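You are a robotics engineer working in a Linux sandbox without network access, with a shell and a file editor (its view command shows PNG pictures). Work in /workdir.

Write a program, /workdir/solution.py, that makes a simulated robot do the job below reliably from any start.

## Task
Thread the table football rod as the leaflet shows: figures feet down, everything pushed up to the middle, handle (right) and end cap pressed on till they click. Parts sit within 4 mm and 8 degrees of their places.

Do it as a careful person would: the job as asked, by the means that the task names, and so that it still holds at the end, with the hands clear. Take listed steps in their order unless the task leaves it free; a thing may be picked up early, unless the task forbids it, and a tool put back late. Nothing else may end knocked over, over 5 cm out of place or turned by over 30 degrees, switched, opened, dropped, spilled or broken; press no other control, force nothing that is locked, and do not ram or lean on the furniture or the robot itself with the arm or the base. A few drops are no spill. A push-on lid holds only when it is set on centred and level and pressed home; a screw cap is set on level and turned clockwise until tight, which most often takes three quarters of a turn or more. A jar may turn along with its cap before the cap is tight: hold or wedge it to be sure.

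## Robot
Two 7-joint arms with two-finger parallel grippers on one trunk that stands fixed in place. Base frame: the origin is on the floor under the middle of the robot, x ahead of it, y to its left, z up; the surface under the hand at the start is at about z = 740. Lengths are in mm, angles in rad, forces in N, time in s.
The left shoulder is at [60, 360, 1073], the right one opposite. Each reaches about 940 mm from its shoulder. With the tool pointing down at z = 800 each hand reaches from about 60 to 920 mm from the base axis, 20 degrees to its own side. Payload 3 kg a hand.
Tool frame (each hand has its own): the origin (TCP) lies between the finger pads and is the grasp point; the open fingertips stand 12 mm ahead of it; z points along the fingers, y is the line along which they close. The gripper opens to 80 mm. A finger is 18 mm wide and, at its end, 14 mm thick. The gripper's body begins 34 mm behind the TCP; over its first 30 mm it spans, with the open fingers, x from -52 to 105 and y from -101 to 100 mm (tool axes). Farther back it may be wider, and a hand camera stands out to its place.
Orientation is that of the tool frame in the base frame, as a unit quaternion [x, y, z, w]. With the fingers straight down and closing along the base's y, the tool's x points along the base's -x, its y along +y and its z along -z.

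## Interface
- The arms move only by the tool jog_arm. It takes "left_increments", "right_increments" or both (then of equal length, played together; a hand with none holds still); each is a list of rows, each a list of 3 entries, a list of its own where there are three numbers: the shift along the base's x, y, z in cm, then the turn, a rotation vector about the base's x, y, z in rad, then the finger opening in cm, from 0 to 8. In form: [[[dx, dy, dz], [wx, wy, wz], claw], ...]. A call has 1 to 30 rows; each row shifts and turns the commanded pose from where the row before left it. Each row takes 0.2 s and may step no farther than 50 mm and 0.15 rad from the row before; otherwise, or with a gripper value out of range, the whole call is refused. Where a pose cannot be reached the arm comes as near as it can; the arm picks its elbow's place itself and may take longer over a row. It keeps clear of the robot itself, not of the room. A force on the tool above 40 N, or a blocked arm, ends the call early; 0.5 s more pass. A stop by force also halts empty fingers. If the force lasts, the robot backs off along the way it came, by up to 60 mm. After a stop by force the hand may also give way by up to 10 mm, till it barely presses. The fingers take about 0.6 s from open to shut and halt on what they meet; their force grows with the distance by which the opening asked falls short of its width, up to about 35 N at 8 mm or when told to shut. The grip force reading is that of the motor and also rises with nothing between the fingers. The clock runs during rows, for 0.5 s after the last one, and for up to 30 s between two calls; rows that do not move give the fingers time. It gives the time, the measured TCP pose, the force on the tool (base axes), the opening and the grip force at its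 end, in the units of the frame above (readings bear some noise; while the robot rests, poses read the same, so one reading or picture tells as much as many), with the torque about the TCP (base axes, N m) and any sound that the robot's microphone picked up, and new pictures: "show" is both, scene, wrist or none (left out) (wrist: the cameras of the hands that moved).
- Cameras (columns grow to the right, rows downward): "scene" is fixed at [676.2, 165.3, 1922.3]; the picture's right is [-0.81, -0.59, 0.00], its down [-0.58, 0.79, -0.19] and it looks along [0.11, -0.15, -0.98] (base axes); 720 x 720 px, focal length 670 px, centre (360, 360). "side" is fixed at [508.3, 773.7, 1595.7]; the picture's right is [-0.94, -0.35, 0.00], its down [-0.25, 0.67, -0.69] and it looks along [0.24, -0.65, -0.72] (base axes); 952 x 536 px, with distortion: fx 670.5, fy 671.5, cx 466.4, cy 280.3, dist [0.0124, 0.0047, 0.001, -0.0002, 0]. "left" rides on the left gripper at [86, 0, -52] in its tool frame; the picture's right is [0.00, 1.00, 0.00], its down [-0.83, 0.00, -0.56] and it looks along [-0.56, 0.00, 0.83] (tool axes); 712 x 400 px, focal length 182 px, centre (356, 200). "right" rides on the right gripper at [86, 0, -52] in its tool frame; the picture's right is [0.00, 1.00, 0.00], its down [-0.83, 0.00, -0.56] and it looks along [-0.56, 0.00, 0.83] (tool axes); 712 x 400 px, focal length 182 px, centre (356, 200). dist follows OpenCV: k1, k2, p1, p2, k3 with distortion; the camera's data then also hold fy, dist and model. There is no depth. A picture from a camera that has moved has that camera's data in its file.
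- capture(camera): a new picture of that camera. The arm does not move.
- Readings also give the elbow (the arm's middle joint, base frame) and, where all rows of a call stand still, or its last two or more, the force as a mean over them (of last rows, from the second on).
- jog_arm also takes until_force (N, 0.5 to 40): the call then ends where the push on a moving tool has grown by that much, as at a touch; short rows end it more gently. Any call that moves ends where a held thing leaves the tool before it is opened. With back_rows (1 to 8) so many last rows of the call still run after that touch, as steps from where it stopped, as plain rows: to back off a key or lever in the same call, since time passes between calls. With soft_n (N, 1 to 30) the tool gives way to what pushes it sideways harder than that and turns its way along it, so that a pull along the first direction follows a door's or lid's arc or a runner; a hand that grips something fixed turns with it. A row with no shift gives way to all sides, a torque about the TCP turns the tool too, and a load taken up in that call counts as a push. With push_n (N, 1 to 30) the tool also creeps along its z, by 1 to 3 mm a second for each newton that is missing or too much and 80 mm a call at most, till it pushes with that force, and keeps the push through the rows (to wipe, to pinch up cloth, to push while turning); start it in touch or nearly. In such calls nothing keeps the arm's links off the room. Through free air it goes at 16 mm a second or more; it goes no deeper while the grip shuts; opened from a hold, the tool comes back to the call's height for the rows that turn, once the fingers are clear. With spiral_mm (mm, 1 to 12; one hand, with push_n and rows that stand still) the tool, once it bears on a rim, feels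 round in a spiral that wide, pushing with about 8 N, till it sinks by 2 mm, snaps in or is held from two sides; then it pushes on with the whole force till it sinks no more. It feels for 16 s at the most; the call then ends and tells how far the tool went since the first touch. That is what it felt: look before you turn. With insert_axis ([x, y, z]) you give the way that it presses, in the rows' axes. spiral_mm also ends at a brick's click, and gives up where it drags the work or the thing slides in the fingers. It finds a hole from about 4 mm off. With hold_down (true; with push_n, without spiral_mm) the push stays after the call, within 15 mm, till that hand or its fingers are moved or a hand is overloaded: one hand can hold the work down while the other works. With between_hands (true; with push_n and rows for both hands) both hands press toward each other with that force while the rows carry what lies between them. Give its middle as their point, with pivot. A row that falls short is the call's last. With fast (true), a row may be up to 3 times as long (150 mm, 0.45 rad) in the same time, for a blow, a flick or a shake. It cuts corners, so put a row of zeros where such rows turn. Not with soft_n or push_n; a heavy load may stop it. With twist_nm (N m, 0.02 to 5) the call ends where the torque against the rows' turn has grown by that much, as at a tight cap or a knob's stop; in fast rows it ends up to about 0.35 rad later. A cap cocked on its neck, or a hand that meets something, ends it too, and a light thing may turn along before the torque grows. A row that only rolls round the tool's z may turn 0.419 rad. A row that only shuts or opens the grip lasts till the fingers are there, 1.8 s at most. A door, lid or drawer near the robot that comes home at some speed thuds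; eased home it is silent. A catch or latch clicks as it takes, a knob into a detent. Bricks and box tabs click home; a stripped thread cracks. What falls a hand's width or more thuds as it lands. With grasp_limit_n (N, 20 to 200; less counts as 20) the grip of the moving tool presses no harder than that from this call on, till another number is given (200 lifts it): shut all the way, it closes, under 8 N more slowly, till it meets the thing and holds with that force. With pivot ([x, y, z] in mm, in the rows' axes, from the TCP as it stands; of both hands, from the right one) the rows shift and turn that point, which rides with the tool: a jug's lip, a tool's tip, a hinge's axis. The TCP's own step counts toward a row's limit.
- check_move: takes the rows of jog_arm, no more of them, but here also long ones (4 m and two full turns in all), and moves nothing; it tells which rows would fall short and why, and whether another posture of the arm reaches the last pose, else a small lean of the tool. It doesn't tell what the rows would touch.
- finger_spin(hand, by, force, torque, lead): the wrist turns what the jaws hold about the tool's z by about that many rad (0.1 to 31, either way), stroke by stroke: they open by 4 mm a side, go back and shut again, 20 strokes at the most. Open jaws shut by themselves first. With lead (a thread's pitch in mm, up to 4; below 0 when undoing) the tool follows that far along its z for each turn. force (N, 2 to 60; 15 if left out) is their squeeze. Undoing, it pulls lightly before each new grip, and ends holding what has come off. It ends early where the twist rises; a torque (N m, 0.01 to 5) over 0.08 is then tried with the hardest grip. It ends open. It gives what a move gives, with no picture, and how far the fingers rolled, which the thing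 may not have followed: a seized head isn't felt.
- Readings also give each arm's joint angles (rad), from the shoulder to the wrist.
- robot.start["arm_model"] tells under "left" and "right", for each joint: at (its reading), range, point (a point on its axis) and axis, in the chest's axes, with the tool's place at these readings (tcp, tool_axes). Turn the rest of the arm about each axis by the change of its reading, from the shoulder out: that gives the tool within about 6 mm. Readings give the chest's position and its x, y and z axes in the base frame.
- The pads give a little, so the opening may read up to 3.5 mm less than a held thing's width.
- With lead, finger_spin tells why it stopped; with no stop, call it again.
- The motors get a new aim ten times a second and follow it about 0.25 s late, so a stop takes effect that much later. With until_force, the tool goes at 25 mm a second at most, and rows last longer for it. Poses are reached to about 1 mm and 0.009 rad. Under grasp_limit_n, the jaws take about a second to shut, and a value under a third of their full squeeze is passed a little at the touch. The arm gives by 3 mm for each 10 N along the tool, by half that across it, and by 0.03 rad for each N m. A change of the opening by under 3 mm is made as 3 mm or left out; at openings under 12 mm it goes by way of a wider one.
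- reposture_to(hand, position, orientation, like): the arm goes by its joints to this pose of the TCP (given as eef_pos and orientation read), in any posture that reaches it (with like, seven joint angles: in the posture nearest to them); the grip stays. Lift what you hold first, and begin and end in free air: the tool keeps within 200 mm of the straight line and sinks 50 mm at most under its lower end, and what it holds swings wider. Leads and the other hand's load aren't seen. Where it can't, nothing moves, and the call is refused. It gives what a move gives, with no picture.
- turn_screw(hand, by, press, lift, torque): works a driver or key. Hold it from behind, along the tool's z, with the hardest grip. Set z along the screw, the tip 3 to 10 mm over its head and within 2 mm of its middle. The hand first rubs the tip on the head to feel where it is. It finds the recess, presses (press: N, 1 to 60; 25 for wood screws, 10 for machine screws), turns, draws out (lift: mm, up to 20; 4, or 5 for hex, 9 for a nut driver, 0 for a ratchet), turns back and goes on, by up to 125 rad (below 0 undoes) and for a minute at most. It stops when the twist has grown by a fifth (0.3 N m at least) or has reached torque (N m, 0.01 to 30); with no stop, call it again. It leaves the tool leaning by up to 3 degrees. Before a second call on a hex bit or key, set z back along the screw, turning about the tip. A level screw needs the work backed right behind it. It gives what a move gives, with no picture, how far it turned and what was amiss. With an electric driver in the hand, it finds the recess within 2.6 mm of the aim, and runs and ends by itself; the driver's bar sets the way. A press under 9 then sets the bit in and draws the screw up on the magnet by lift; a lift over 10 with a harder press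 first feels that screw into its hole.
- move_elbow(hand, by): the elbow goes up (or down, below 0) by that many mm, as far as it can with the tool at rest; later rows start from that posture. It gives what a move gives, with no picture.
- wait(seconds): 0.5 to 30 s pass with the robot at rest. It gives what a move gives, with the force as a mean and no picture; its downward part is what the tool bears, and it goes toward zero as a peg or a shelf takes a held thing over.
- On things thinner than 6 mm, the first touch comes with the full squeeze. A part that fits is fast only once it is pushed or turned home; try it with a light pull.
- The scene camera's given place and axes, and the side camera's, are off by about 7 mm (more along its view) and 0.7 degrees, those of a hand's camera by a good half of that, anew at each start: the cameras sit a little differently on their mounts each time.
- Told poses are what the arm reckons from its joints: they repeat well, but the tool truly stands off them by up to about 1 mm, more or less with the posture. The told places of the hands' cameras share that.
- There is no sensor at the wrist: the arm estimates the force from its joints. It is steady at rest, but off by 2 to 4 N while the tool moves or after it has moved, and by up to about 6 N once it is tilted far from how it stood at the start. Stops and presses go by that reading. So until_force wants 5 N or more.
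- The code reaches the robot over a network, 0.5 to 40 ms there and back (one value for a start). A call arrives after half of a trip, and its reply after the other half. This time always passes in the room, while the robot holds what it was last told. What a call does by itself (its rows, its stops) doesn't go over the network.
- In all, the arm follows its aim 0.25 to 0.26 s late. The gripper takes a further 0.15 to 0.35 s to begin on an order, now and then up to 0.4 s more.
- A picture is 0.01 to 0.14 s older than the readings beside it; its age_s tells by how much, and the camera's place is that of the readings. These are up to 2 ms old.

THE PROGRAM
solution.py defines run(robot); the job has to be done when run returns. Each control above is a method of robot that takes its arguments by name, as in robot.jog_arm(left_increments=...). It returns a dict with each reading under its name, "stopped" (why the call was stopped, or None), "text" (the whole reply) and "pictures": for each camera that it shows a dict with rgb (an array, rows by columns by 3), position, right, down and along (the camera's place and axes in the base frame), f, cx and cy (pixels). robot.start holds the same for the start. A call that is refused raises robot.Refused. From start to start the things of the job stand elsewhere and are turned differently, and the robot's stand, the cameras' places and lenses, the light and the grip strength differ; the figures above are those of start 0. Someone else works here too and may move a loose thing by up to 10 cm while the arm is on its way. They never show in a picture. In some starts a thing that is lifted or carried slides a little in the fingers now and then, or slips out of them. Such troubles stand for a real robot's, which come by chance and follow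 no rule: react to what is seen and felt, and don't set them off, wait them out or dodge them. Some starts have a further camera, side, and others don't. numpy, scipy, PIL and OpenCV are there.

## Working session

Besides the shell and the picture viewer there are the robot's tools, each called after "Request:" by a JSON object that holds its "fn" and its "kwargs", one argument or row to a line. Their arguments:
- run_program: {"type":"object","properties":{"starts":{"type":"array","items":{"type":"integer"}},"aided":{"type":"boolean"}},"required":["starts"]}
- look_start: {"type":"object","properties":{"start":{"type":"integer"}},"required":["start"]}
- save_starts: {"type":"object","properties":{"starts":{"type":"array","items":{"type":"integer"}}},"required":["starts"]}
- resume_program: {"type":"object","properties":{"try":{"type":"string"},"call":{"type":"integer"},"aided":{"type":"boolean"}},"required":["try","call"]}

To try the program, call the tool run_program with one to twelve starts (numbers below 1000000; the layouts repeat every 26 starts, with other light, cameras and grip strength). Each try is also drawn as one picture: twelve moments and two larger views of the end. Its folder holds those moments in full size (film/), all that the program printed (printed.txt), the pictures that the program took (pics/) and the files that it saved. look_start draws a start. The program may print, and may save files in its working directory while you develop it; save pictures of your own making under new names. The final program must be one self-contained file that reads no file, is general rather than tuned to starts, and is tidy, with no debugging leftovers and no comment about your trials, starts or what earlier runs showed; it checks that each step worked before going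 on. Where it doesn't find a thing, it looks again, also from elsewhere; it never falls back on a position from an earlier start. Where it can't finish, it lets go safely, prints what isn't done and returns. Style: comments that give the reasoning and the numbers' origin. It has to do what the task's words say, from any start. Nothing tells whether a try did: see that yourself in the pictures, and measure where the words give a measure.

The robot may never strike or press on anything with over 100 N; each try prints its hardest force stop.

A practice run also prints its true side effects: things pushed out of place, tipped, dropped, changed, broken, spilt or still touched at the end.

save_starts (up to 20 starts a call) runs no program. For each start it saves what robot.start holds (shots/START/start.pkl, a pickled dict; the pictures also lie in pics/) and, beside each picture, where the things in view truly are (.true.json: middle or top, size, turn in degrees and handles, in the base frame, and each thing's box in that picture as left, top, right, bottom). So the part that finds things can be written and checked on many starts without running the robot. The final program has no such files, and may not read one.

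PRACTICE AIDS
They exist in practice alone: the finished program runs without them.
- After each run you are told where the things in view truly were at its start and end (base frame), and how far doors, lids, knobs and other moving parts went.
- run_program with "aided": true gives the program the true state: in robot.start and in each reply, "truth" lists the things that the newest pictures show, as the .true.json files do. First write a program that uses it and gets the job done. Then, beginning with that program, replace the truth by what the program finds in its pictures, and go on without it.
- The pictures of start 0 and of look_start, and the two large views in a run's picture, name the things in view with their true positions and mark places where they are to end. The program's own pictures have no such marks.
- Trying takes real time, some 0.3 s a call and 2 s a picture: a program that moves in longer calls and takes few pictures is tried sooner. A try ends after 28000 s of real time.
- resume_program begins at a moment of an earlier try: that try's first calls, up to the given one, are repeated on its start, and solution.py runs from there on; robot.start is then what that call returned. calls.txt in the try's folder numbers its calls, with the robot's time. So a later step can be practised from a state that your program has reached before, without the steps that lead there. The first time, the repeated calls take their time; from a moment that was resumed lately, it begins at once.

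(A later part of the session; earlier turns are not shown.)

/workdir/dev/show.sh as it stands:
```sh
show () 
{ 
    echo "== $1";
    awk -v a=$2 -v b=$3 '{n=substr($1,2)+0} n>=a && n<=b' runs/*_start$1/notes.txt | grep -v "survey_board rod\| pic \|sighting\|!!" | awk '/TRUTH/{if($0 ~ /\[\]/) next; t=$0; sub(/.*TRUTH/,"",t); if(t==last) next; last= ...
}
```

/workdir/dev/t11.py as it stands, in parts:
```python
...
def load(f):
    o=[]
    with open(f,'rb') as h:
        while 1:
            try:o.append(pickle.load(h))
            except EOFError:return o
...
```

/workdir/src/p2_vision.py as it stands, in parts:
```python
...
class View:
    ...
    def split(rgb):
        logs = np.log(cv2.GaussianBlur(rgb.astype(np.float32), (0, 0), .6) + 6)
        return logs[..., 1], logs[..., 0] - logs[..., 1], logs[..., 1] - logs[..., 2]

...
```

Request:
{"fn": "run_program", "kwargs": {
  "starts": [140,141,142,143,144,145],
  "aided": true
}}

```text
start 140: the program ran to its end; ended at 1149 s after 935 calls; force stops 0; side effects: none; picture: runs/033_start140/film.png
truly, at the start (base frame, mm): football figure middle [723.0, 10.0, 800.0], turned -92.0 degrees; spacer tube middle [645.0, -32.0, 759.0], turned -92.0 degrees; football figure middle [720.0, -50.0, 800.0], turned -92.0 degrees; nylon washer middle [718.0, -105.0, 763.0], turned -92.0 degrees; buffer spring middle [640.0, -147.0, 758.0], turned -92.0 degrees; nylon washer middle [716.0, -152.0, 763.0], turned -92.0 degrees; rubber bumper middle [637.0, -215.0, 762.0], turned -92.0 degrees; rod bearing middle [635.0, -277.0, 765.0], turned -92.0 degrees; football figure middle [695.0, 214.0, 800.0], turned -103.0 degrees; spacer tube middle [631.0, 276.0, 759.0], turned -103.0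 degrees; football figure middle [709.0, 272.0, 800.0], turned -103.0 degrees; nylon washer middle [722.0, 326.0, 763.0], turned -103.0 degrees; buffer spring middle [658.0, 387.0, 758.0], turned -103.0 degrees; nylon washer middle [733.0, 372.0, 763.0], turned -103.0 degrees; rubber bumper middle [674.0, 454.0, 762.0], turned -103.0 degrees; rod bearing middle [688.0, 514.0, 765.0], turned -103.0 degrees
truly, at the end (base frame, mm): football figure middle [820.0, 10.0, 834.0], turned -90.0 degrees; spacer tube middle [820.0, -60.0, 854.0], turned -90.0 degrees; football figure middle [819.0, -130.0, 834.0], turned -90.0 degrees; nylon washer middle [820.0, -144.0, 854.0], turned -90.0 degrees; buffer spring middle [820.0, -167.0, 854.0], turned -90.0 degrees; nylon washer middle [820.0, -189.0, 854.0], turned -90.0 degrees; rubber bumper middle [820.0, -203.0, 854.0], turned -90.0 degrees; rod bearing middle [819.0, -295.0, 755.0], turned -22.0 degrees; football figure middle [820.0, 150.0, 834.0], turned -90.0 degrees; spacer tube middle [820.0, 220.0, 854.0], turned -90.0 degrees; football figure middle [820.0, 290.0, 834.0], turned -90.0 degrees; nylon washer middle [820.0, 304.0, 854.0], turned -90.0 degrees; buffer spring middle [820.0, 327.0, 854.0], turned -90.0 degrees; nylon washer middle [959.0, 361.0, 755.0], turned -98.0 degrees; rubber bumper middle [820.0, 358.0, 854.0], turned -90.0 degrees; rod bearing middle [820.0, 384.0, 854.0], turned -90.0 degrees
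SKIP right bearing the bearing lies where the hand cannot take it
SKIP left washer the washer is not to be found
Not done: not on the right half: bearing; not on the left half: washer.

start 141: the program ran to its end; ended at 1191 s after 1062 calls; force stops 0; side effects: rod right bumper on the floor; picture: runs/033_start141/film.png
truly, at the start (base frame, mm): football figure middle [767.0, -17.0, 800.0], turned -104.0 degrees; spacer tube middle [682.0, -42.0, 759.0], turned -104.0 degrees; football figure middle [752.0, -75.0, 800.0], turned -104.0 degrees; nylon washer middle [738.0, -129.0, 763.0], turned -104.0 degrees; buffer spring middle [654.0, -153.0, 758.0], turned -104.0 degrees; nylon washer middle [727.0, -174.0, 763.0], turned -104.0 degrees; rubber bumper middle [637.0, -219.0, 762.0], turned -104.0 degrees; rod bearing middle [621.0, -279.0, 765.0], turned -104.0 degrees; football figure middle [705.0, 111.0, 800.0], turned -94.0 degrees; spacer tube middle [633.0, 161.0, 759.0], turned -94.0 degrees; football figure middle [709.0, 171.0, 800.0], turned -94.0 degrees; nylon washer middle [713.0, 225.0, 763.0], turned -94.0 degrees; buffer spring middle [640.0, 275.0, 758.0], turned -94.0 degrees; nylon washer middle [716.0, 272.0, 763.0], turned -94.0 degrees; rubber bumper middle [645.0, 343.0, 762.0], turned -94.0 degrees; rod bearing middle [649.0, 405.0, 765.0], turned -94.0 degrees
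truly, at the end (base frame, mm): football figure middle [820.0, 10.0, 834.0], turned -90.0 degrees; spacer tube middle [820.0, -60.0, 854.0], turned -90.0 degrees; football figure middle [820.0, -130.0, 834.0], turned -90.0 degrees; nylon washer middle [820.0, -144.0, 854.0], turned -90.0 degrees; buffer spring middle [870.0, -355.0, 751.0], turned -74.0 degrees; nylon washer middle [820.0, -149.0, 854.0], turned -90.0 degrees; rubber bumper middle [562.0, -241.0, 15.0], turned -140.0 degrees; rod bearing middle [820.0, -167.0, 854.0], turned -90.0 degrees; football figure middle [820.0, 150.0, 834.0], turned 90.0 degrees; spacer tube middle [820.0, 220.0, 854.0], turned -90.0 degrees; football figure middle [820.0, 290.0, 834.0], turned -90.0 degrees; nylon washer middle [820.0, 304.0, 854.0], turned 90.0 degrees; buffer spring middle [820.0, 327.0, 854.0], turned -90.0 degrees; nylon washer middle [820.0, 349.0, 854.0], turned -90.0 degrees; rubber bumper middle [820.0, 363.0, 854.0], turned -90.0 degrees; rod bearing middle [820.0, 389.0, 854.0], turned -90.0 degrees
SKIP right spring the spring lies where the hand cannot take it
SKIP right bumper the bumper is not to be found
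Not done: not on the right half: spring, bumper.

start 142: the program ran to its end; ended at 1437 s after 1400 calls; force stops 0; side effects: rod right bearing on the floor; picture: runs/033_start142/film.png
truly, at the start (base frame, mm): football figure middle [713.0, 83.0, 800.0], turned -89.0 degrees; spacer tube middle [637.0, 37.0, 759.0], turned -89.0 degrees; football figure middle [713.0, 23.0, 800.0], turned -89.0 degrees; nylon washer middle [714.0, -32.0, 763.0], turned -89.0 degrees; buffer spring middle [638.0, -78.0, 758.0], turned -89.0 degrees; nylon washer middle [714.0, -79.0, 763.0], turned -89.0 degrees; rubber bumper middle [639.0, -146.0, 762.0], turned -89.0 degrees; rod bearing middle [639.0, -208.0, 765.0], turned -89.0 degrees; football figure middle [740.0, 228.0, 800.0], turned -81.0 degrees; spacer tube middle [657.0, 260.0, 759.0], turned -81.0 degrees; football figure middle [730.0, 287.0, 800.0], turned -81.0 degrees; nylon washer middle [721.0, 341.0, 763.0], turned -81.0 degrees; buffer spring middle [639.0, 374.0, 758.0], turned -81.0 degrees; nylon washer middle [714.0, 388.0, 763.0], turned -81.0 degrees; rubber bumper middle [628.0, 441.0, 762.0], turned -81.0 degrees; rod bearing middle [618.0, 502.0, 765.0], turned -81.0 degrees
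truly, at the end (base frame, mm): football figure middle [820.0, 10.0, 834.0], turned -90.0 degrees; spacer tube middle [820.0, -60.0, 854.0], turned -90.0 degrees; football figure middle [820.0, -129.0, 834.0], turned -90.0 degrees; nylon washer middle [820.0, -144.0, 854.0], turned -90.0 degrees; buffer spring middle [820.0, -166.0, 854.0], turned -90.0 degrees; nylon washer middle [820.0, -189.0, 854.0], turned -90.0 degrees; rubber bumper middle [820.0, -202.0, 855.0], turned -90.0 degrees; rod bearing middle [339.0, -446.0, 15.0], turned 38.0 degrees; football figure middle [819.0, 150.0, 835.0], turned -90.0 degrees; spacer tube middle [820.0, 220.0, 854.0], turned -90.0 degrees; football figure middle [854.0, 395.0, 751.0], turned 1.0 degrees; nylon washer middle [820.0, 281.0, 854.0], turned -90.0 degrees; buffer spring middle [820.0, 303.0, 854.0], turned -90.0 degrees; nylon washer middle [820.0, 326.0, 854.0], turned -90.0 degrees; rubber bumper middle [820.0, 339.0, 854.0], turned -90.0 degrees; rod bearing middle [820.0, 365.0, 854.0], turned -90.0 degrees
SKIP right bearing the bearing is not to be found
SKIP right handle the handle lies where the hand cannot take it
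SKIP left figure the figure lies where the hand cannot take it
Not done: not on the right half: bearing, handle; not on the left half: figure.

start 143: the program ran to its end; ended at 1412 s after 1142 calls; force stops 1, the hardest at 40 N; side effects: none; picture: runs/033_start143/film.png
truly, at the start (base frame, mm): football figure middle [770.0, -19.0, 800.0], turned -88.0 degrees; spacer tube middle [696.0, -67.0, 759.0], turned -88.0 degrees; football figure middle [773.0, -79.0, 800.0], turned -88.0 degrees; nylon washer middle [775.0, -134.0, 763.0], turned -88.0 degrees; buffer spring middle [700.0, -182.0, 758.0], turned -88.0 degrees; nylon washer middle [776.0, -181.0, 763.0], turned -88.0 degrees; rubber bumper middle [703.0, -250.0, 762.0], turned -88.0 degrees; rod bearing middle [705.0, -312.0, 765.0], turned -88.0 degrees; football figure middle [725.0, 228.0, 800.0], turned -94.0 degrees; spacer tube middle [652.0, 278.0, 759.0], turned -94.0 degrees; football figure middle [729.0, 288.0, 800.0], turned -94.0 degrees; nylon washer middle [733.0, 343.0, 763.0], turned -94.0 degrees; buffer spring middle [660.0, 393.0, 758.0], turned -94.0 degrees; nylon washer middle [736.0, 390.0, 763.0], turned -94.0 degrees; rubber bumper middle [664.0, 461.0, 762.0], turned -94.0 degrees; rod bearing middle [668.0, 522.0, 765.0], turned -94.0 degrees
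truly, at the end (base frame, mm): football figure middle [819.0, 10.0, 835.0], turned -90.0 degrees; spacer tube middle [820.0, -60.0, 854.0], turned -90.0 degrees; football figure middle [820.0, -130.0, 834.0], turned -90.0 degrees; nylon washer middle [820.0, -144.0, 854.0], turned -90.0 degrees; buffer spring middle [820.0, -167.0, 854.0], turned -90.0 degrees; nylon washer middle [827.0, -288.0, 742.0], turned 177.0 degrees; rubber bumper middle [820.0, -198.0, 854.0], turned -90.0 degrees; rod bearing middle [820.0, -224.0, 855.0], turned 90.0 degrees; football figure middle [818.0, 150.0, 835.0], turned -90.0 degrees; spacer tube middle [820.0, 220.0, 854.0], turned 90.0 degrees; football figure middle [819.0, 290.0, 834.0], turned 90.0 degrees; nylon washer middle [820.0, 304.0, 854.0], turned -90.0 degrees; buffer spring middle [820.0, 327.0, 854.0], turned -90.0 degrees; nylon washer middle [820.0, 349.0, 854.0], turned -90.0 degrees; rubber bumper middle [820.0, 363.0, 854.0], turned -90.0 degrees; rod bearing middle [820.0, 389.0, 854.0], turned -90.0 degrees
SKIP right washer the washer lies where the hand cannot take it
Not done: not on the right half: washer.

start 144: the program ran to its end; ended at 1254 s after 1063 calls; force stops 0; side effects: none; picture: runs/033_start144/film.png
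truly, at the start (base frame, mm): football figure middle [700.0, 88.0, 800.0], turned -70.0 degrees; spacer tube middle [644.0, 19.0, 759.0], turned -70.0 degrees; football figure middle [720.0, 31.0, 800.0], turned -70.0 degrees; nylon washer middle [739.0, -21.0, 763.0], turned -70.0 degrees; buffer spring middle [683.0, -89.0, 758.0], turned -70.0 degrees; nylon washer middle [755.0, -65.0, 763.0], turned -70.0 degrees; rubber bumper middle [706.0, -153.0, 762.0], turned -70.0 degrees; rod bearing middle [727.0, -211.0, 765.0], turned -70.0 degrees; football figure middle [763.0, 225.0, 800.0], turned -81.0 degrees; spacer tube middle [681.0, 258.0, 759.0], turned -81.0 degrees; football figure middle [754.0, 285.0, 800.0], turned -81.0 degrees; nylon washer middle [745.0, 339.0, 763.0], turned -81.0 degrees; buffer spring middle [663.0, 372.0, 758.0], turned -81.0 degrees; nylon washer middle [738.0, 385.0, 763.0], turned -81.0 degrees; rubber bumper middle [652.0, 439.0, 762.0], turned -81.0 degrees; rod bearing middle [643.0, 500.0, 765.0], turned -81.0 degrees
truly, at the end (base frame, mm): football figure middle [820.0, 10.0, 834.0], turned -90.0 degrees; spacer tube middle [820.0, -60.0, 854.0], turned -90.0 degrees; football figure middle [820.0, -129.0, 834.0], turned -90.0 degrees; nylon washer middle [820.0, -144.0, 854.0], turned -90.0 degrees; buffer spring middle [820.0, -166.0, 854.0], turned -90.0 degrees; nylon washer middle [820.0, -189.0, 854.0], turned -90.0 degrees; rubber bumper middle [820.0, -202.0, 854.0], turned -90.0 degrees; rod bearing middle [820.0, -228.0, 854.0], turned -90.0 degrees; football figure middle [820.0, 150.0, 834.0], turned -90.0 degrees; spacer tube middle [820.0, 220.0, 854.0], turned -90.0 degrees; football figure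 middle [819.0, 290.0, 834.0], turned -90.0 degrees; nylon washer middle [820.0, 305.0, 854.0], turned 90.0 degrees; buffer spring middle [820.0, 327.0, 854.0], turned -90.0 degrees; nylon washer middle [820.0, 350.0, 854.0], turned -90.0 degrees; rubber bumper middle [820.0, 363.0, 854.0], turned -90.0 degrees; rod bearing middle [790.0, 440.0, 755.0], turned 72.0 degrees
SKIP right handle the handle is not to be found
SKIP left bearing the bearing would not go to its place
Not done: not on the right half: handle; not on the left half: bearing.

start 145: the program ran to its end; ended at 1301 s after 1067 calls; force stops 0; side effects: rod right bearing on the floor; picture: runs/033_start145/film.png
truly, at the start (base frame, mm): football figure middle [712.0, 30.0, 800.0], turned -85.0 degrees; spacer tube middle [640.0, -22.0, 759.0], turned -85.0 degrees; football figure middle [717.0, -30.0, 800.0], turned -85.0 degrees; nylon washer middle [722.0, -85.0, 763.0], turned -85.0 degrees; buffer spring middle [651.0, -136.0, 758.0], turned -85.0 degrees; nylon washer middle [726.0, -131.0, 763.0], turned -85.0 degrees; rubber bumper middle [657.0, -204.0, 762.0], turned -85.0 degrees; rod bearing middle [662.0, -266.0, 765.0], turned -85.0 degrees; football figure middle [797.0, 228.0, 800.0], turned -71.0 degrees; spacer tube middle [711.0, 246.0, 759.0], turned -71.0 degrees; football figure middle [778.0, 285.0, 800.0], turned -71.0 degrees; nylon washer middle [760.0, 337.0, 763.0], turned -71.0 degrees; buffer spring middle [674.0, 355.0, 758.0], turned -71.0 degrees; nylon washer middle [745.0, 381.0, 763.0], turned -71.0 degrees; rubber bumper middle [652.0, 420.0, 762.0], turned -71.0 degrees; rod bearing middle [633.0, 479.0, 765.0], turned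 -71.0 degrees
truly, at the end (base frame, mm): football figure middle [820.0, 10.0, 834.0], turned -90.0 degrees; spacer tube middle [820.0, -59.0, 854.0], turned -90.0 degrees; football figure middle [819.0, -129.0, 834.0], turned -90.0 degrees; nylon washer middle [820.0, -144.0, 854.0], turned 90.0 degrees; buffer spring middle [820.0, -166.0, 854.0], turned -90.0 degrees; nylon washer middle [820.0, -189.0, 854.0], turned 90.0 degrees; rubber bumper middle [813.0, -314.0, 751.0], turned 152.0 degrees; rod bearing middle [367.0, -813.0, 18.0], turned 85.0 degrees; football figure middle [820.0, 150.0, 834.0], turned -90.0 degrees; spacer tube middle [820.0, 220.0, 854.0], turned -90.0 degrees; football figure middle [819.0, 290.0, 834.0], turned -90.0 degrees; nylon washer middle [820.0, 304.0, 854.0], turned -90.0 degrees; buffer spring middle [820.0, 327.0, 854.0], turned -90.0 degrees; nylon washer middle [1004.0, 584.0, 756.0], turned -76.0 degrees; rubber bumper middle [820.0, 494.0, 754.0], turned -90.0 degrees; rod bearing middle [820.0, 362.0, 854.0], turned -90.0 degrees
SKIP right bumper the bumper lies where the hand cannot take it
SKIP right bearing the bearing is not to be found
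SKIP left washer the washer is not to be found
SKIP left bumper the bumper would not go to its place
Not done: not on the right half: bumper, bearing; not on the left half: washer, bumper.
```

```bash
cd /workdir && python3 dev/drops.py 033 | cut -c1-170; grep -h "plumb\|head" runs/033*/notes.txt | sed 's/ \+/ /g' | cut -c1-110 | head -70
```

```text
140 91-180 figure [ 783 -374 843] -> ([840, -426, 753], -10) OK 1 {'arm did not ge': 4, 'arm does not r': 1}
140 208-256 spring [ 652 -390 814] -> ([653, -337, 749], 0) OK 1 
140 307-326 bearing [ 820 -357 855] -> ([820, -295, 753], 100) FAIL cannot take it  
140 439-491 figure [765 550 838] -> ([767, 554, 753], 0) OK 1 
140 500-549 tube [643 408 808] -> ([639, 382, 758], 0) OK 1 
140 599-648 spring [648 385 796] -> ([663, 385, 757], -3) OK 1 
140 656-750 washer real -> None FAIL ot to be found  
140 764-840 bumper [766 550 837] -> ([763, 525, 750], 100) OK 1 
141 108-160 washer [ 820 -331 858] -> ([793, -362, 756], 0) OK 1 
141 173-254 spring [ 820 -349 864] -> ([870, -355, 750], 0) FAIL cannot take it  {'arm did not ge': 1}
141 334-409 bumper [ 821 -329 859] -> None FAIL ot to be found  
141 521-584 figure [644 376 838] -> ([641, 393, 758], -100) OK 1 
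141 593-642 tube [715 551 773] -> ([715, 590, 750], 0) OK 1 
141 673-737 washer [642 550 772] -> ([642, 538, 742], 100) OK 1 
141 750-799 spring [740 550 773] -> ([723, 550, 750], -3) OK 1 
141 830-879 bumper [644 372 801] -> ([632, 342, 762], 0) OK 1 
141 887-964 bearing real -> ([604, 413, 766], 0) OK 2 {'held thing lef': 1}
141 977-1025 cap [682 551 772] -> ([682, 507, 751], -10) OK 1 
142 52-104 figure [ 708 -390 826] -> ([760, -387, 752], 0) OK 1 
142 114-167 tube [650 16 868] -> ([649, 36, 758], 0) OK 1 
142 180-232 figure [650 -34 838] -> ([649, 27, 820], 0) OK 1 
142 278-600 washer [ 646 -219 807] -> ([622, -161, 764], 0) OK 5 {'fingers met so': 4}
142 613-660 bumper [ 736 -389 772] -> ([737, -380, 754], 0) OK 1 
142 673-698 bearing [ 651 -390 778] -> None FAIL ot to be found  
142 712-827 handle [ 687 -282 850] -> ([897, -331, 755], 0) FAIL cannot take it  {'arm did not ge': 1}
142 936-988 figure [738 549 831] -> ([738, 549, 812], 0) OK 1 
142 997-1077 tube [764 551 801] -> ([836, 599, 750], 0) OK 1 
142 1090-1109 figure [820 500 859] -> ([856, 374, 752], -3) FAIL cannot take it  
142 1218-1354 cap [820 490 862] -> ([842, 538, 752], -3) OK 1 
143 52-104 figure [ 784 -375 843] -> ([784, -383, 811], 0) OK 1 
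143 134-183 figure real -> ([646, -81, 819], 0) OK 1 
143 192-241 washer [ 764 -390 803] -> ([748, -387, 756], 7) OK 1 
143 273-315 washer [ 820 -318 857] -> ([819, -326, 756], 7) FAIL cannot take it  {'fingers missed': 1}
143 333-408 bumper [ 820 -326 859] -> ([750, -328, 754], 0) OK 1 
143 421-469 bearing [ 642 -367 813] -> ([637, -373, 757], 3) OK 1 
143 610-660 tube [651 241 835] -> ([612, 268, 758], 0) OK 1 
143 673-871 figure [652 463 832] -> ([648, 499, 758], -100) OK 3 {'figure does no': 1, 'arm does not r': 1}
143 880-929 washer [651 374 802] -> ([633, 346, 764], 3) OK 1 
143 1000-1054 bearing [820 502 858] -> ([818, 503, 758], 0) OK 1 
143 1069-1082 cap [820 490 861] -> None OK  
144 72-122 tube [ 638 -333 778] -> ([640, -308, 750], 0) OK 1 
144 135-186 figure [ 640 -390 840] -> ([640, -341, 812], 0) OK 1 
144 195-281 washer [ 643 -180 809] -> ([644, -130, 763], 0) OK 1 
144 313-360 washer [ 645 -332 772] -> ([644, -277, 754], 0) OK 1 
144 410-462 handle [ 820 -385 857] -> None FAIL ot to be found  
144 585-634 tube [644 401 808] -> ([643, 386, 758], 0) OK 1 
144 665-730 washer [648 410 802] -> ([647, 377, 750], 100) OK 1 
144 800-937 bearing real -> None FAIL o to its place  {'arm did not ge': 19}
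144 954-1004 cap [801 522 862] -> ([774, 543, 751], 0) OK 1 
145 52-104 figure [ 643 -389 874] -> ([643, -358, 812], 0) OK 1 
145 133-183 figure [ 645 -149 831] -> ([641, -110, 820], 0) OK 1 
145 192-274 washer [ 820 -333 858] -> ([821, -351, 756], 7) OK 1 
145 306-362 washer [ 765 -390 838] -> ([746, -416, 742], 100) OK 1 
145 375-394 bumper [ 820 -340 858] -> ([812, -314, 749], 100) FAIL cannot take it  
145 408-435 bearing [ 765 -390 808] -> None FAIL ot to be found  
145 640-724 washer [801 512 858] -> None FAIL ot to be found  
145 739-927 bumper [820 489 859] -> None FAIL o to its place  {'arm did not ge': 19}
145 960-1009 cap [708 550 778] -> ([670, 577, 751], 0) OK 1 
[355 469] r plumb [-0.7 1. ] 0.88
[358 471] r plumb [0.1 2.5] 0.79
[364 481] r head 16.90 [1.2 0.9 2. ] [ 820.1 -130.3 884.3] x[ 0 -100 0] z[ 0 0 -100]
[369 487] r plumb [-0.7 3.2] 0.80
[373 497] r head 16.70 [1.7 0.6 1.2] [ 821.5 -130.3 884.3] x[ 0 -100 0] z[ 0 0 -100]
[378 503] r plumb [0.1 0.5] 0.79
[887 1082] l plumb [-0.8 1.5] 0.84
[893 1092] l head 16.80 [0.1 0. 1.1] [819.8 150.2 884.4] x[ 0 100 0] z[ 0 0 -100]
[898 1098] l plumb [-0.7 -2. ] 0.84
[904 1108] l head 16.70 [-0.9 -1. 2. ] [820.6 150.2 884.4] x[ 0 100 0] z[ 0 0 -100]
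[909 1114] l plumb [-0.6 1.5] 0.84
[913 1124] l head 16.90 [-0.7 -0.3 1. ] [820. 150.2 884.4] x[ 0 100 0] z[ 0 0 -100]
[918 1130] l plumb [-0.6 -0.2] 0.86
[921 1132] l plumb [ 0.4 -0.2] 0.76
[457 500] r plumb [-1.8 -1. ] 0.86
[460 502] r plumb [-2.3 0. ] 0.77
[1034 1158] l plumb [-1.2 1. ] 0.81
[1037 1160] l plumb [-1.5 -1.2] 0.72
[1043 1169] l head 16.80 [-0.3 0.5 0.4] [820. 290.3 884. ] x[ 0 100 0] z[ 0 0 -100]
[1048 1175] l plumb [-3.1 0.8] 0.76
[838 841] r plumb [-1.4 2.8] 0.84
[845 851] r head 17.20 [-0.2 -0.2 -1. ] [819.7 10.5 884.4] x[ 0 -100 0] z[ 21 0 -98]
[850 858] r plumb [-1.6 3. ] 0.85
[857 867] r head 18.40 [ 0.3 -0.4 -0.4] [820.3 10.5 884.1] x[ 0 -100 0] z[ 37 0 -93]
[862 874] r plumb [-1.8 -4.8] 0.86
[867 883] r head 17.20 [ 0.4 -0.8 0.5] [819. 10.5 884.4] x[ 0 -100 0] z[ 21 0 -98]
[872 889] r plumb [-1.2 2. ] 0.84
[875 891] r plumb [-0.8 1. ] 0.78
[1364 1389] l plumb [-1.3 -4.2] 0.82
[1370 1399] l head 16.60 [-1.5 1. -0.1] [819.4 149.8 884.6] x[ 0 100 0] z[ 0 0 -100]
[1375 1405] l plumb [-1.1 -4.8] 0.84
[1381 1415] l head 16.80 [-1.2 0.3 0.8] [821.5 149.8 884.5] x[ 0 100 0] z[ 0 0 -100]
[1386 1421] l plumb [-0.8 -1. ] 0.83
[497 601] r plumb [-1.1 -1.5] 0.85
[504 612] r head 17.10 [0.4 1.5 1.2] [819.3 9.8 883.7] x[ 0 -100 0] z[ 21 0 -98]
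[509 618] r plumb [-1.2 -2.5] 0.83
[514 628] r head 17.10 [-0.6 0.8 1.2] [818.2 9.8 883.7] x[ 0 -100 0] z[ 21 0 -98]
[519 634] r plumb [-1. 2.5] 0.86
[523 644] r head 17.50 [ 0.4 1. -0.3] [819.3 9.8 883.7] x[ 0 -100 0] z[ 21 0 -98]
[528 650] r plumb [-1.2 -1.5] 0.84
[531 652] r plumb [-1.2 -0.8] 0.77
[1096 1345] l plumb [ 0.1 -3.5] 0.86
[1102 1355] l head 16.40 [-0.7 -1.7 1.2] [821. 150.3 885.2] x[ 0 100 0] z[ 0 0 -100]
[1107 1361] l plumb [-0.3 1.5] 0.86
[1111 1372] l head 16.80 [-2.6 -2.4 0.5] [820.3 150.3 885.2] x[ 0 100 0] z[ 0 0 -100]
[1116 1378] l plumb [-0.2 -3.8] 0.88
[1120 1388] l head 16.80 [-0.4 -1.5 -2.3] [821.9 150.3 885.2] x[ 0 100 0] z[ 0 0 -100]
[1125 1394] l plumb [0.6 3.2] 0.86
[1128 1396] l plumb [-1.1 -0.8] 0.80
[470 554] r plumb [-0.7 2. ] 0.85
[477 563] r head 17.00 [-0.8 0.4 -0.6] [818.5 10.3 883.9] x[ 0 -100 0] z[ 21 0 -98]
[482 569] r plumb [-1. 2.] 0.87
[487 579] r head 17.30 [-1.9 0.4 -0.4] [819.4 10.3 883.9] x[ 0 -100 0] z[ 21 0 -98]
[492 585] r plumb [-0.7 0.2] 0.87
[495 587] r plumb [-1.2 2.2] 0.82
[501 596] r head 16.70 [-1.8 -0.9 0.5] [ 819.7 -129.7 884. ] x[ 0 -100 0] z[ 0 0 -100]
[506 602] r plumb [-0.7 0.5] 0.79
[1013 1188] l plumb [-1.2 -2.5] 0.86
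[1019 1197] l head 17.00 [-0.3 1.4 -0.7] [820. 149.9 884.3] x[ 0 100 0] z[ 0 0 -100]
[1024 1203] l plumb [-1.1 -1. ] 0.86
[1027 1206] l plumb [-2. -3.5] 0.77
[1033 1216] l head 17.00 [0.5 0.8 0.1] [819.9 289.9 884.3] x[ 0 100 0] z[ 0 0 -100]
[1038 1223] l plumb [-0.8 -3. ] 0.76
[1044 1232] l head 16.70 [ 0.1 0.2 -0.7] [821.2 289.9 884.3] x[ 0 100 0] z[ 0 0 -100]
[1049 1238] l plumb [-1.8 0.2] 0.77
[463 565] r plumb [-0.6 0. ] 0.84
[466 568] r plumb [-1.1 7.5] 0.77
[472 577] r head 16.80 [-0.8 1.5 -0.3] [ 820. -129.7 884.2] x[ 0 -100 0] z[ 0 0 -100]
[477 583] r plumb [-0.2 2.8] 0.77
[481 593] r head 16.80 [0.4 2.3 1.3] [ 821.2 -129.7 884.2] x[ 0 -100 0] z[ 0 0 -100]
```

```bash
cd /workdir && . dev/show.sh; show 144 795 850 200 16; show 145 735 830 220 14; grep -n "!!" runs/033_start140/notes.txt | sed -n 1,40p | grep -v snap | cut -c1-150 | head; show 140 650 750 170 12
```

```text
== 144
797 closed bearing 34.30 35
799 way [44, 44, 44, 38, 38, 38, 38, 38, 38, 38, 63, 98, 104, 116, 116, 116]
800 TROUBLE bearing Trouble('stopped in row 17 (left hand): the held thing left the tool; 
809 TROUBLE bearing Trouble('the arm did not get there')
816 TROUBLE bearing Trouble('the arm did not get there')
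823 TROUBLE bearing Trouble('the arm did not get there')
830 TROUBLE bearing Trouble('the arm did not get there')
837 TROUBLE bearing Trouble('the arm did not get there')
844 TROUBLE bearing Trouble('the arm did not get there')
== 145
736 closed bumper 26.70 29
738 way [44, 44, 44, 56, 62, 62, 62, 62, 32, 32, 32, 32, 32, 63, 98, 104, 119, 119, 119]
[739 900] DROP bumper row 0 [820.2, 488.7, 859]
740 TROUBLE bumper Trouble('the held thing left the tool')
744 seen bumper 98.00 -24.00 0.00 0.19
751 TROUBLE bumper Trouble('the arm did not get there')
756 seen bumper 98.44 -23.56 0.00 0.18
761 TROUBLE bumper Trouble('the arm did not get there')
766 seen bumper 98.62 -23.38 0.00 0.19
771 TROUBLE bumper Trouble('the arm did not get there')
774 seen bumper 43.94 -78.06 0.00 0.09
779 TROUBLE bumper Trouble('the arm did not get there')
784 seen bumper 98.88 -23.12 0.00 0.19
789 TROUBLE bumper Trouble('the arm did not get there')
34:[92 133]   !! carry thread the held thing left the tool None
96:[209 287]   !! carry thread the held thing left the tool None
145:[308 410]   !! carry thread the held thing left the tool thud
199:[440 587]   !! carry thread the held thing left the tool None
231:[501 661]   !! carry thread the held thing left the tool None
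281:[600 786]   !! carry thread the held thing left the tool None
375:[765 946]   !! carry thread the held thing left the tool None
== 140
652 seen spring 3.06 3.61 0.00 0.74
656 locate washer [ 2.8 -0.4 0. ] 0.00 0.26
656 TROUBLE washer Trouble('the washer is not where it was')
694 close washer [541.3 561.7 748.7] x[-86 8 -50] z[-50 1 87] 0.83 [F, F, T]
714 close washer [533.3 -13.3 757.7] x[90 40 17] z[-16 -7 98] 1.02 [F, F, F]
726 close washer [517.4 413.4 755.6] x[-94 -18 28] z[26 9 96] 0.88 [F, F, F]
750 seen washer 2.25 -70.75 0.00 0.38
[750 926] SKIP washer Stuck('the washer is not to be found')
```

```bash
cd /workdir && awk '{n=substr($1,2)+0} n>=793 && n<=803' runs/033_start144/notes.txt | cut -c1-200; sed -n 798,803p runs/033_start144/calls.txt | cut -c1-250; awk '{n=substr($1,2)+0} n>=650 && n<=660' runs/033_start140/notes.txt | cut -c1-200;
```

```text
[794 957]   pic 101 take
[794 957] l locate bearing [1.  1.7 0. ] 0.00 0.58
[797 962] l closed bearing 34.30 35
[799 962] l way [44, 44, 44, 38, 38, 38, 38, 38, 38, 38, 63, 98, 104, 116, 116, 116]
[800 966]   !! carry thread stopped in row 17 (left hand): the held thing left the tool; the comma None
[800 966] l TROUBLE bearing Trouble('stopped in row 17 (left hand): the held thing left the tool; 
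798 962.5 s jog_arm
799 962.7 s check_move
800 966.5 s jog_arm
801 967.3 s jog_arm
802 969.0 s jog_arm
803 970.3 s jog_arm
[652 845]   pic 83 see_on_rod
[652 845] l seen spring 3.06 3.61 0.00 0.74
[656 848]   pic 84 take
[656 848] l locate washer [ 2.8 -0.4  0. ] 0.00 0.26
[656 848] l TROUBLE washer Trouble('the washer is not where it was')
```

```bash
cd /workdir && awk '{n=substr($1,2)+0} n>=800 && n<=825' runs/033_start144/notes.txt | cut -c1-160; sed -n 801,817p runs/033_start144/calls.txt | tr '\n' ';'; echo; awk '{n=substr($1,2)+0} n>=740 && n<=762' runs/033_start145/notes.txt | cut -c1-160; sed -n 741,757p runs/033_start145/calls.txt | tr '\n' ';'; ls runs/033_start144 runs/033_start144/pics | head -20; cat src/x_head.py src/x1.py
```

```text
[800 966]   !! carry thread stopped in row 17 (left hand): the held thing left the tool; the comma None
[800 966] l TROUBLE bearing Trouble('stopped in row 17 (left hand): the held thing left the tool; 
[806 974]   pic 102 survey_board
[806 974] l survey_board rod [820.1  79.9 854.8] -0.04 board [648.9 361.7] 2.71
[806 974] l sighting bearing [791.1 440.1 755. ] x[  0   0 100] z[ 98 -19   0] 1.69
[809 976] l TROUBLE bearing Trouble('the arm did not get there')
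[814 981]   pic 103 survey_board
[814 981] l survey_board rod [820.1  79.9 854.8] -0.04 board [648.9 362.2] 2.58
[814 981] l sighting bearing [790.5 439.6 755. ] x[  0   0 100] z[-100    0    0] 1.67
[816 984] l TROUBLE bearing Trouble('the arm did not get there')
[821 989]   pic 104 survey_board
[821 989] l survey_board rod [820.1  79.9 854.8] -0.04 board [648.9 361.5] 2.71
[821 989] l sighting bearing [791.9 439.9 755. ] x[  0   0 100] z[-100    3    0] 1.71
[823 991] l TROUBLE bearing Trouble('the arm did not get there')
801 967.3 s jog_arm;802 969.0 s jog_arm;803 970.3 s jog_arm;804 970.3 s check_move;805 973.9 s jog_arm;806 973.9 s capture;807 974.1 s check_move;808 974.2 s check_move;809 976.3 s jog_arm;810 977.0 s jog_arm;811 977.9 s jog_arm;812 977.9 s check_move;813 980.9 s jog_arm;814 980.9 s capture;815 981.2 s check_move;816 984.1 s jog_arm;817 984.8 s jog_arm;
[740 902]   !! touch thread the held thing left the tool thud
[740 902] l TROUBLE bumper Trouble('the held thing left the tool')
[744 907]   pic 104 see_on_rod
[744 907] l seen bumper 98.00 -24.00 0.00 0.19
[747 911]   pic 105 survey_board
[747 911] l survey_board rod [821.1  80.6 855.4] -0.17 board [644.4 352.9] -1.67
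[747 911] l sighting bumper [819.2 493.7 754.5] x[-29  96   0] z[  0   0 100] 1.48
[751 914] l TROUBLE bumper Trouble('the arm did not get there')
[756 920]   pic 106 see_on_rod
[756 920] l seen bumper 98.44 -23.56 0.00 0.18
[759 923]   pic 107 survey_board
[759 923] l survey_board rod [821.1  80.6 855.4] -0.17 board [644.5 352.9] -1.42
[759 923] l sighting bumper [819.6 494.2 754.5] x[-24  97   0] z[  0   0 100] 1.49
[761 926] l TROUBLE bumper Trouble('the arm did not get there')
741 904.5 s jog_arm;742 906.0 s jog_arm;743 907.4 s jog_arm;744 907.4 s capture;745 907.5 s check_move;746 911.0 s jog_arm;747 911.0 s capture;748 911.6 s check_move;749 911.6 s check_move;750 911.7 s check_move;751 914.2 s jog_arm;752 914.9 s jog_arm;753 915.8 s jog_arm;754 915.8 s check_move;755 919.5 s jog_arm;756 919.6 s capture;757 919.6 s check_move;runs/033_start144:
calls.txt
film
film.png
log.pkl
notes.txt
pics
printed.txt
solution.py

runs/033_start144/pics:
000_left.json
000_left.png
000_right.json
000_right.png
000_scene.json
000_scene.png
000_side.json
000_side.png
005_right.json
# ---- experiment harness (resumed tries)
def harness(robot, rod_at, rod_deg):
    robot = _Spy(robot)
    st = dict(robot.start); st['pictures'] = {}
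    for s in 'left', 'right': st['pictures'].update(robot.capture(camera=s)['pictures'])
    robot.start = st
    room = Room()
    right, left = Half(robot, room, 'right', -1, HANDLE), Half(robot, room, 'left', 1, CAP)
    room.rod = Pose(np.array(rod_at, float), turn(UP, -rod_deg) @ upright(Y)); room.stand = room.rod.at_height(TABLE)
    for half in room.halves: half.rod = Pose(room.rod.at, upright(half.outward * room.rod.axes[:, 0]))
    return robot, room, right, left
def run(robot):
    robot, room, h, left = harness(robot, [819.4, 79.8, 854], .04)
    hand = h.hand; hand.mount = np.array([86., 0, -52])
    def say(t):
        o = robot.wait(seconds=.5); print(t, hand.pose.at, np.round(hand.pose.axes[:, 0] * 100), np.round(hand.pose.axes[:, 2] * 100), np.round(o['right_joint angles'], 2).tolist(), np.round(o['right_elbow']))
    say('start')
    goal = h.over_rod(380, HOVER)
    way = h.route(goal)
    for p in way:
        print('  to', p.at, np.round(p.axes[:, 0] * 100), np.round(p.axes[:, 2] * 100), robot.check_move(**hand.rows([hand.aim, p]))['text'][:330])
        hand.move(p); say('  got')
```

```bash
cd /workdir && cp solution.py /tmp/sol_keep.py && cat > solution.py <<'E'
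def run(robot):
    s = robot.start
    print(s['text'][:900])
    o = robot.wait(seconds=2)
    print(o['left_eef_pos'], o['left_orientation'], o['left_joint angles'])
E
python3 - <<'E'
import pickle
L=[]
with open('/workdir/runs/033_start144/log.pkl','rb') as f:
    while True:
        try: L.append(pickle.load(f))
        except EOFError: break
for d in L[100:105]: print(d['n'],d['tag'],d['p'].round(1),d['pos'].round(1))
E
```

```text
790 see_on_rod [819.2 363.6 921.7] [818.6 450.8 972.4]
794 take [619.2 514.2 828.8] [622.7 601.4 879.5]
806 survey_board [623.9 361.8 949.7] [ 536.6  361.  1000.3]
814 survey_board [624.4 362.4 950.5] [ 537.   361.7 1000.9]
821 survey_board [623.8 362.3 949.8] [ 536.8  361.7 1000.9]
```

Request:
{"fn": "resume_program", "kwargs": {
  "try": "033_start144",
  "call": 809,
  "aided": true
}}

```text
start 144: the program ran to its end; ended at 979 s after 1 calls; force stops 0; side effects: none; picture: runs/034_start144/film.png
truly, at the start (base frame, mm): football figure middle [700.0, 88.0, 800.0], turned -70.0 degrees; spacer tube middle [644.0, 19.0, 759.0], turned -70.0 degrees; football figure middle [720.0, 31.0, 800.0], turned -70.0 degrees; nylon washer middle [739.0, -21.0, 763.0], turned -70.0 degrees; buffer spring middle [683.0, -89.0, 758.0], turned -70.0 degrees; nylon washer middle [755.0, -65.0, 763.0], turned -70.0 degrees; rubber bumper middle [706.0, -153.0, 762.0], turned -70.0 degrees; rod bearing middle [727.0, -211.0, 765.0], turned -70.0 degrees; football figure middle [763.0, 225.0, 800.0], turned -81.0 degrees; spacer tube middle [681.0, 258.0, 759.0], turned -81.0 degrees; football figure middle [754.0, 285.0, 800.0], turned -81.0 degrees; nylon washer middle [745.0, 339.0, 763.0], turned -81.0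 degrees; buffer spring middle [663.0, 372.0, 758.0], turned -81.0 degrees; nylon washer middle [738.0, 385.0, 763.0], turned -81.0 degrees; rubber bumper middle [652.0, 439.0, 762.0], turned -81.0 degrees; rod bearing middle [643.0, 500.0, 765.0], turned -81.0 degrees
truly, at the end (base frame, mm): football figure middle [820.0, 10.0, 834.0], turned -90.0 degrees; spacer tube middle [820.0, -60.0, 854.0], turned -90.0 degrees; football figure middle [820.0, -129.0, 834.0], turned -90.0 degrees; nylon washer middle [820.0, -144.0, 854.0], turned -90.0 degrees; buffer spring middle [820.0, -166.0, 854.0], turned -90.0 degrees; nylon washer middle [820.0, -189.0, 854.0], turned -90.0 degrees; rubber bumper middle [820.0, -202.0, 854.0], turned -90.0 degrees; rod bearing middle [820.0, -228.0, 854.0], turned -90.0 degrees; football figure middle [820.0, 150.0, 834.0], turned -90.0 degrees; spacer tube middle [820.0, 220.0, 854.0], turned -90.0 degrees; football figure middle [820.0, 290.0, 834.0], turned -90.0 degrees; nylon washer middle [820.0, 304.0, 854.0], turned 90.0 degrees; buffer spring middle [820.0, 327.0, 854.0], turned -90.0 degrees; nylon washer middle [820.0, 349.0, 854.0], turned -90.0 degrees; rubber bumper middle [820.0, 363.0, 854.0], turned -90.0 degrees; rod bearing middle [790.0, 440.0, 755.0], turned 72.0 degrees
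time: 976.3
left_eef_pos: [857.6, 438.5, 950.4]
left_orientation: [-0.003, 1.0, 0.0, -0.002]
left_contact_force: [0.3, 0.2, -1.2]
left_wrist_torque: [-0.07, -0.09, 0.14]
left_gripper_width: 79.9
left_grip_force: 0.2
left_joint angles: [-0.136, 1.208, 0.138, 0.452, -0.129, 1.489, -0.07]
left_elbow: [382.9, 393.0, 1109.1]
left hand out of reach, approached as far as the arm can: row 7 (row 7: the arm is stretched; short by 8.0 mm and 0.0 rad)
right_eef_pos: [448.9, -420.7, 1050.7]
right_orientation: [-0.001, 1.0, 0.001, -0.001]
right_contact_force: [-0.4, 0.5, -0.3]
right_wrist_torque: [0.1, -0.06, 0.07]
right_gripper_width: 79.6
right_grip_force: 0.0
right_joint angles: [-0.326, -0.452, 0.164, 2.581, 0.086, 1.011, -0.227]
right_elbow: [3.0, -326.0, 1393.1]
left joints allow a turn about the tool's z of: [3.665, -2.094]
chest position: [-0.2, -0.1, 1073.0]
chest axes: [[1.0, 0.0001, 0.0002
[857.8, 438.4, 949.9] [-0.003, 1.0, 0.0, -0.002] [-0.134, 1.208, 0.14, 0.452, -0.131, 1.489, -0.07]
```

```bash
cd /workdir && cat > solution.py <<'E'
def run(robot):
    def go(rows):
        o = robot.jog_arm(left_increments=[[r, [0, 0, 0], 8] for r in rows])
        print(rows, o['time'], o['left_eef_pos'], o['stopped'], [l for l in o['text'].split('\n') if 'reach' in l or 'short' in l])
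        return o
    print(robot.start['left_eef_pos'], [k for k in robot.start if 'left' not in k and 'right' not in k], robot.start['stopped'])
    go([[-3, 0, 0]])
    for over in 3.2, 3.4, 3.6, 3.9:
        rows = [[over, 0, 0], [-over, 0, 0]]
        print('   check:', robot.check_move(left_increments=[[r, [0, 0, 0], 8] for r in rows])['text'][:200].replace('\n', ' | '))
        o = go(rows)
        go([[(827.6 - o['left_eef_pos'][0]) / 10, 0, 0]])
E
```

```text
(no output)
```

Request:
{"fn": "resume_program", "kwargs": {
  "try": "033_start144",
  "call": 809,
  "aided": true
}}

```text
start 144: the program ran to its end; ended at 987 s after 13 calls; force stops 0; side effects: none; picture: runs/035_start144/film.png
truly, at the start (base frame, mm): football figure middle [700.0, 88.0, 800.0], turned -70.0 degrees; spacer tube middle [644.0, 19.0, 759.0], turned -70.0 degrees; football figure middle [720.0, 31.0, 800.0], turned -70.0 degrees; nylon washer middle [739.0, -21.0, 763.0], turned -70.0 degrees; buffer spring middle [683.0, -89.0, 758.0], turned -70.0 degrees; nylon washer middle [755.0, -65.0, 763.0], turned -70.0 degrees; rubber bumper middle [706.0, -153.0, 762.0], turned -70.0 degrees; rod bearing middle [727.0, -211.0, 765.0], turned -70.0 degrees; football figure middle [763.0, 225.0, 800.0], turned -81.0 degrees; spacer tube middle [681.0, 258.0, 759.0], turned -81.0 degrees; football figure middle [754.0, 285.0, 800.0], turned -81.0 degrees; nylon washer middle [745.0, 339.0, 763.0], turned -81.0 degrees; buffer spring middle [663.0, 372.0, 758.0], turned -81.0 degrees; nylon washer middle [738.0, 385.0, 763.0], turned -81.0 degrees; rubber bumper middle [652.0, 439.0, 762.0], turned -81.0 degrees; rod bearing middle [643.0, 500.0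, 765.0], turned -81.0 degrees
truly, at the end (base frame, mm): football figure middle [820.0, 10.0, 834.0], turned -90.0 degrees; spacer tube middle [820.0, -60.0, 854.0], turned -90.0 degrees; football figure middle [820.0, -129.0, 834.0], turned -90.0 degrees; nylon washer middle [820.0, -144.0, 854.0], turned -90.0 degrees; buffer spring middle [820.0, -166.0, 854.0], turned -90.0 degrees; nylon washer middle [820.0, -189.0, 854.0], turned -90.0 degrees; rubber bumper middle [820.0, -202.0, 854.0], turned -90.0 degrees; rod bearing middle [820.0, -228.0, 854.0], turned -90.0 degrees; football figure middle [820.0, 150.0, 834.0], turned -90.0 degrees; spacer tube middle [820.0, 220.0, 854.0], turned -90.0 degrees; football figure middle [820.0, 290.0, 834.0], turned -90.0 degrees; nylon washer middle [820.0, 304.0, 854.0], turned 90.0 degrees; buffer spring middle [820.0, 327.0, 854.0], turned -90.0 degrees; nylon washer middle [820.0, 349.0, 854.0], turned -90.0 degrees; rubber bumper middle [820.0, 363.0, 854.0], turned -90.0 degrees; rod bearing middle [790.0, 440.0, 755.0], turned 72.0 degrees
[857.6, 438.5, 950.4] ['stopped', 'text', 'time', 'chest position', 'chest axes', 'truth', 'pictures', 'arm_model'] None
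[[-3, 0, 0]] 977.4 [827.9, 438.7, 949.1] None []
   check: every row is in reach
[[3.2, 0, 0], [-3.2, 0, 0]] 979.1 [827.6, 438.2, 949.2] None []
[[0.0, 0, 0]] 979.8 [827.4, 438.7, 949.8] None []
   check: left hand would fall short: row 1 (row 1: the arm is stretched; short by 4.0 mm and 0.0 rad; another posture of the arm reaches the last pose)
[[3.4, 0, 0], [-3.4, 0, 0]] 981.0 [858.0, 438.5, 949.2] None ['left hand out of reach, approached as far as the arm can: row 1 (row 1: the arm is stretched; short by 4.0 mm and 0.0 rad)']
[[-3.039999999999998, 0, 0]] 982.2 [827.0, 438.3, 949.9] None []
   check: left hand would fall short: row 1 (row 1: the arm is stretched; short by 6.0 mm and 0.0 rad; another posture of the arm reaches the last pose)
[[3.6, 0, 0], [-3.6, 0, 0]] 983.2 [858.1, 438.3, 949.8] None ['left hand out of reach, approached as far as the arm can: row 1 (row 1: the arm is stretched; short by 6.0 mm and 0.0 rad)']
[[-3.05, 0, 0]] 984.4 [827.3, 438.4, 949.8] None []
   check: left hand would fall short: row 1 (row 1: the arm is stretched; short by 9.0 mm and 0.0 rad; another posture of the arm reaches the last pose)
[[3.9, 0, 0], [-3.9, 0, 0]] 985.4 [857.9, 438.4, 949.7] None ['left hand out of reach, approached as far as the arm can: row 1 (row 1: the arm is stretched; short by 9.0 mm and 0.0 rad)']
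[[-3.0299999999999954, 0, 0]] 986.7 [827.9, 437.7, 949.4] None []
```

```bash
cd /workdir && awk '{n=substr($1,2)+0} n>=590 && n<=657' runs/033_start140/notes.txt | sed 's/ \+/ /g' | cut -c1-170 | head -30; python3 - <<'E'
import pickle, numpy as np
from PIL import Image
L=[]
with open('/workdir/runs/033_start140/log.pkl','rb') as f:
    while True:
        try: L.append(pickle.load(f))
        except EOFError: break
sel=[d for d in L if 585<=d['n']<=657]
for d in sel: print(d['n'],d['tag'],[(t['centre'],t['tilt']) for t in d['truth'] if 'washer' in t['name'] and t['centre'][1]>80 and t['centre'][2]<800])
E
```

```text
[590 776] pic 75 see_on_rod
[590 776] l seen washer 0.62 0.91 0.00 0.94
[594 778] pic 76 take
[594 778] l locate spring [ 1.9 -0.2 0. ] 0.00 0.50
[597 783] l closed spring 20.20 21
[599 784] l way [44, 56, 56, 56, 56, 56, 62, 68, 68, 68, 62, 62, 38, 38, 63, 98, 104, 122, 122, 122]
[599 784] DROP spring row 3 [648.0, 384.7, 795.8]
[600 786] !! carry thread the held thing left the tool None
[600 786] l TROUBLE spring Trouble('the held thing left the tool')
[606 794] pic 77 survey_board
[606 794] l survey_board rod [819.7 80.2 854.9] 0.04 board [647.5 373.5] 2.17
[606 794] l sighting spring [662. 384.7 758.5] x[ 7 100 0] z[ 0 0 100] 1.24
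[610 797] pic 78 look_down_on
[610 797] TRUTH [([662.0, 384.0, 759.0], -95.0, 175)]
[614 800] pic 79 look_down_on
[614 800] TRUTH [([662.0, 384.0, 759.0], -95.0, 175)]
[618 802] pic 80 look_down_on
[618 802] TRUTH [([662.0, 384.0, 759.0], -95.0, 175)]
[618 802] l close spring [663.4 384.9 756.7] x[11 99 -3] z[ 0 3 100] 1.12 [np.False_, np.True_, np.True_]
[622 802] l plan spring tool [663.4 384.9 766.7] x[-55 83 0] z[ 0 0 -100] 21 58.52 seating 0 x[100 0 0] z[ 0 0 100] place None
[625 807] pic 81 take
[625 807] l locate spring [-0.8 0. -0. ] 0.25 0.45
[628 812] l closed spring 20.30 21
[631 814] l way [70, 70, 56, 56, 56, 68, 68, 68, 68, 62, 62, 38, 38, 69, 104, 104, 124, 124, 124]
[633 821] l thread spring 0 0 20.61 [-2.8 0. -5. ]
[634 822] l in hand [0.3 0. 9.3] [ 0.1 -0.2 7.9]
[635 824] l tip spring 0.77 [-0.7 1.8 -3.6]
[639 828] pic 82 see_on_rod
[639 828] l seen spring 145.46 11.69 0.00 0.85
[644 835] l closed spring 20.20 21
590 see_on_rod [([687.0, 384.0, 763.0], 0)]
594 take [([687.0, 384.0, 763.0], 0)]
606 survey_board [([959.0, 361.0, 755.0], 90)]
610 look_down_on [([959.0, 361.0, 755.0], 90)]
614 look_down_on [([959.0, 361.0, 755.0], 90)]
618 look_down_on [([959.0, 361.0, 755.0], 90)]
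625 take [([959.0, 361.0, 755.0], 90)]
639 see_on_rod [([959.0, 361.0, 755.0], 90)]
652 see_on_rod [([959.0, 361.0, 755.0], 90)]
656 take [([959.0, 361.0, 755.0], 90)]
```

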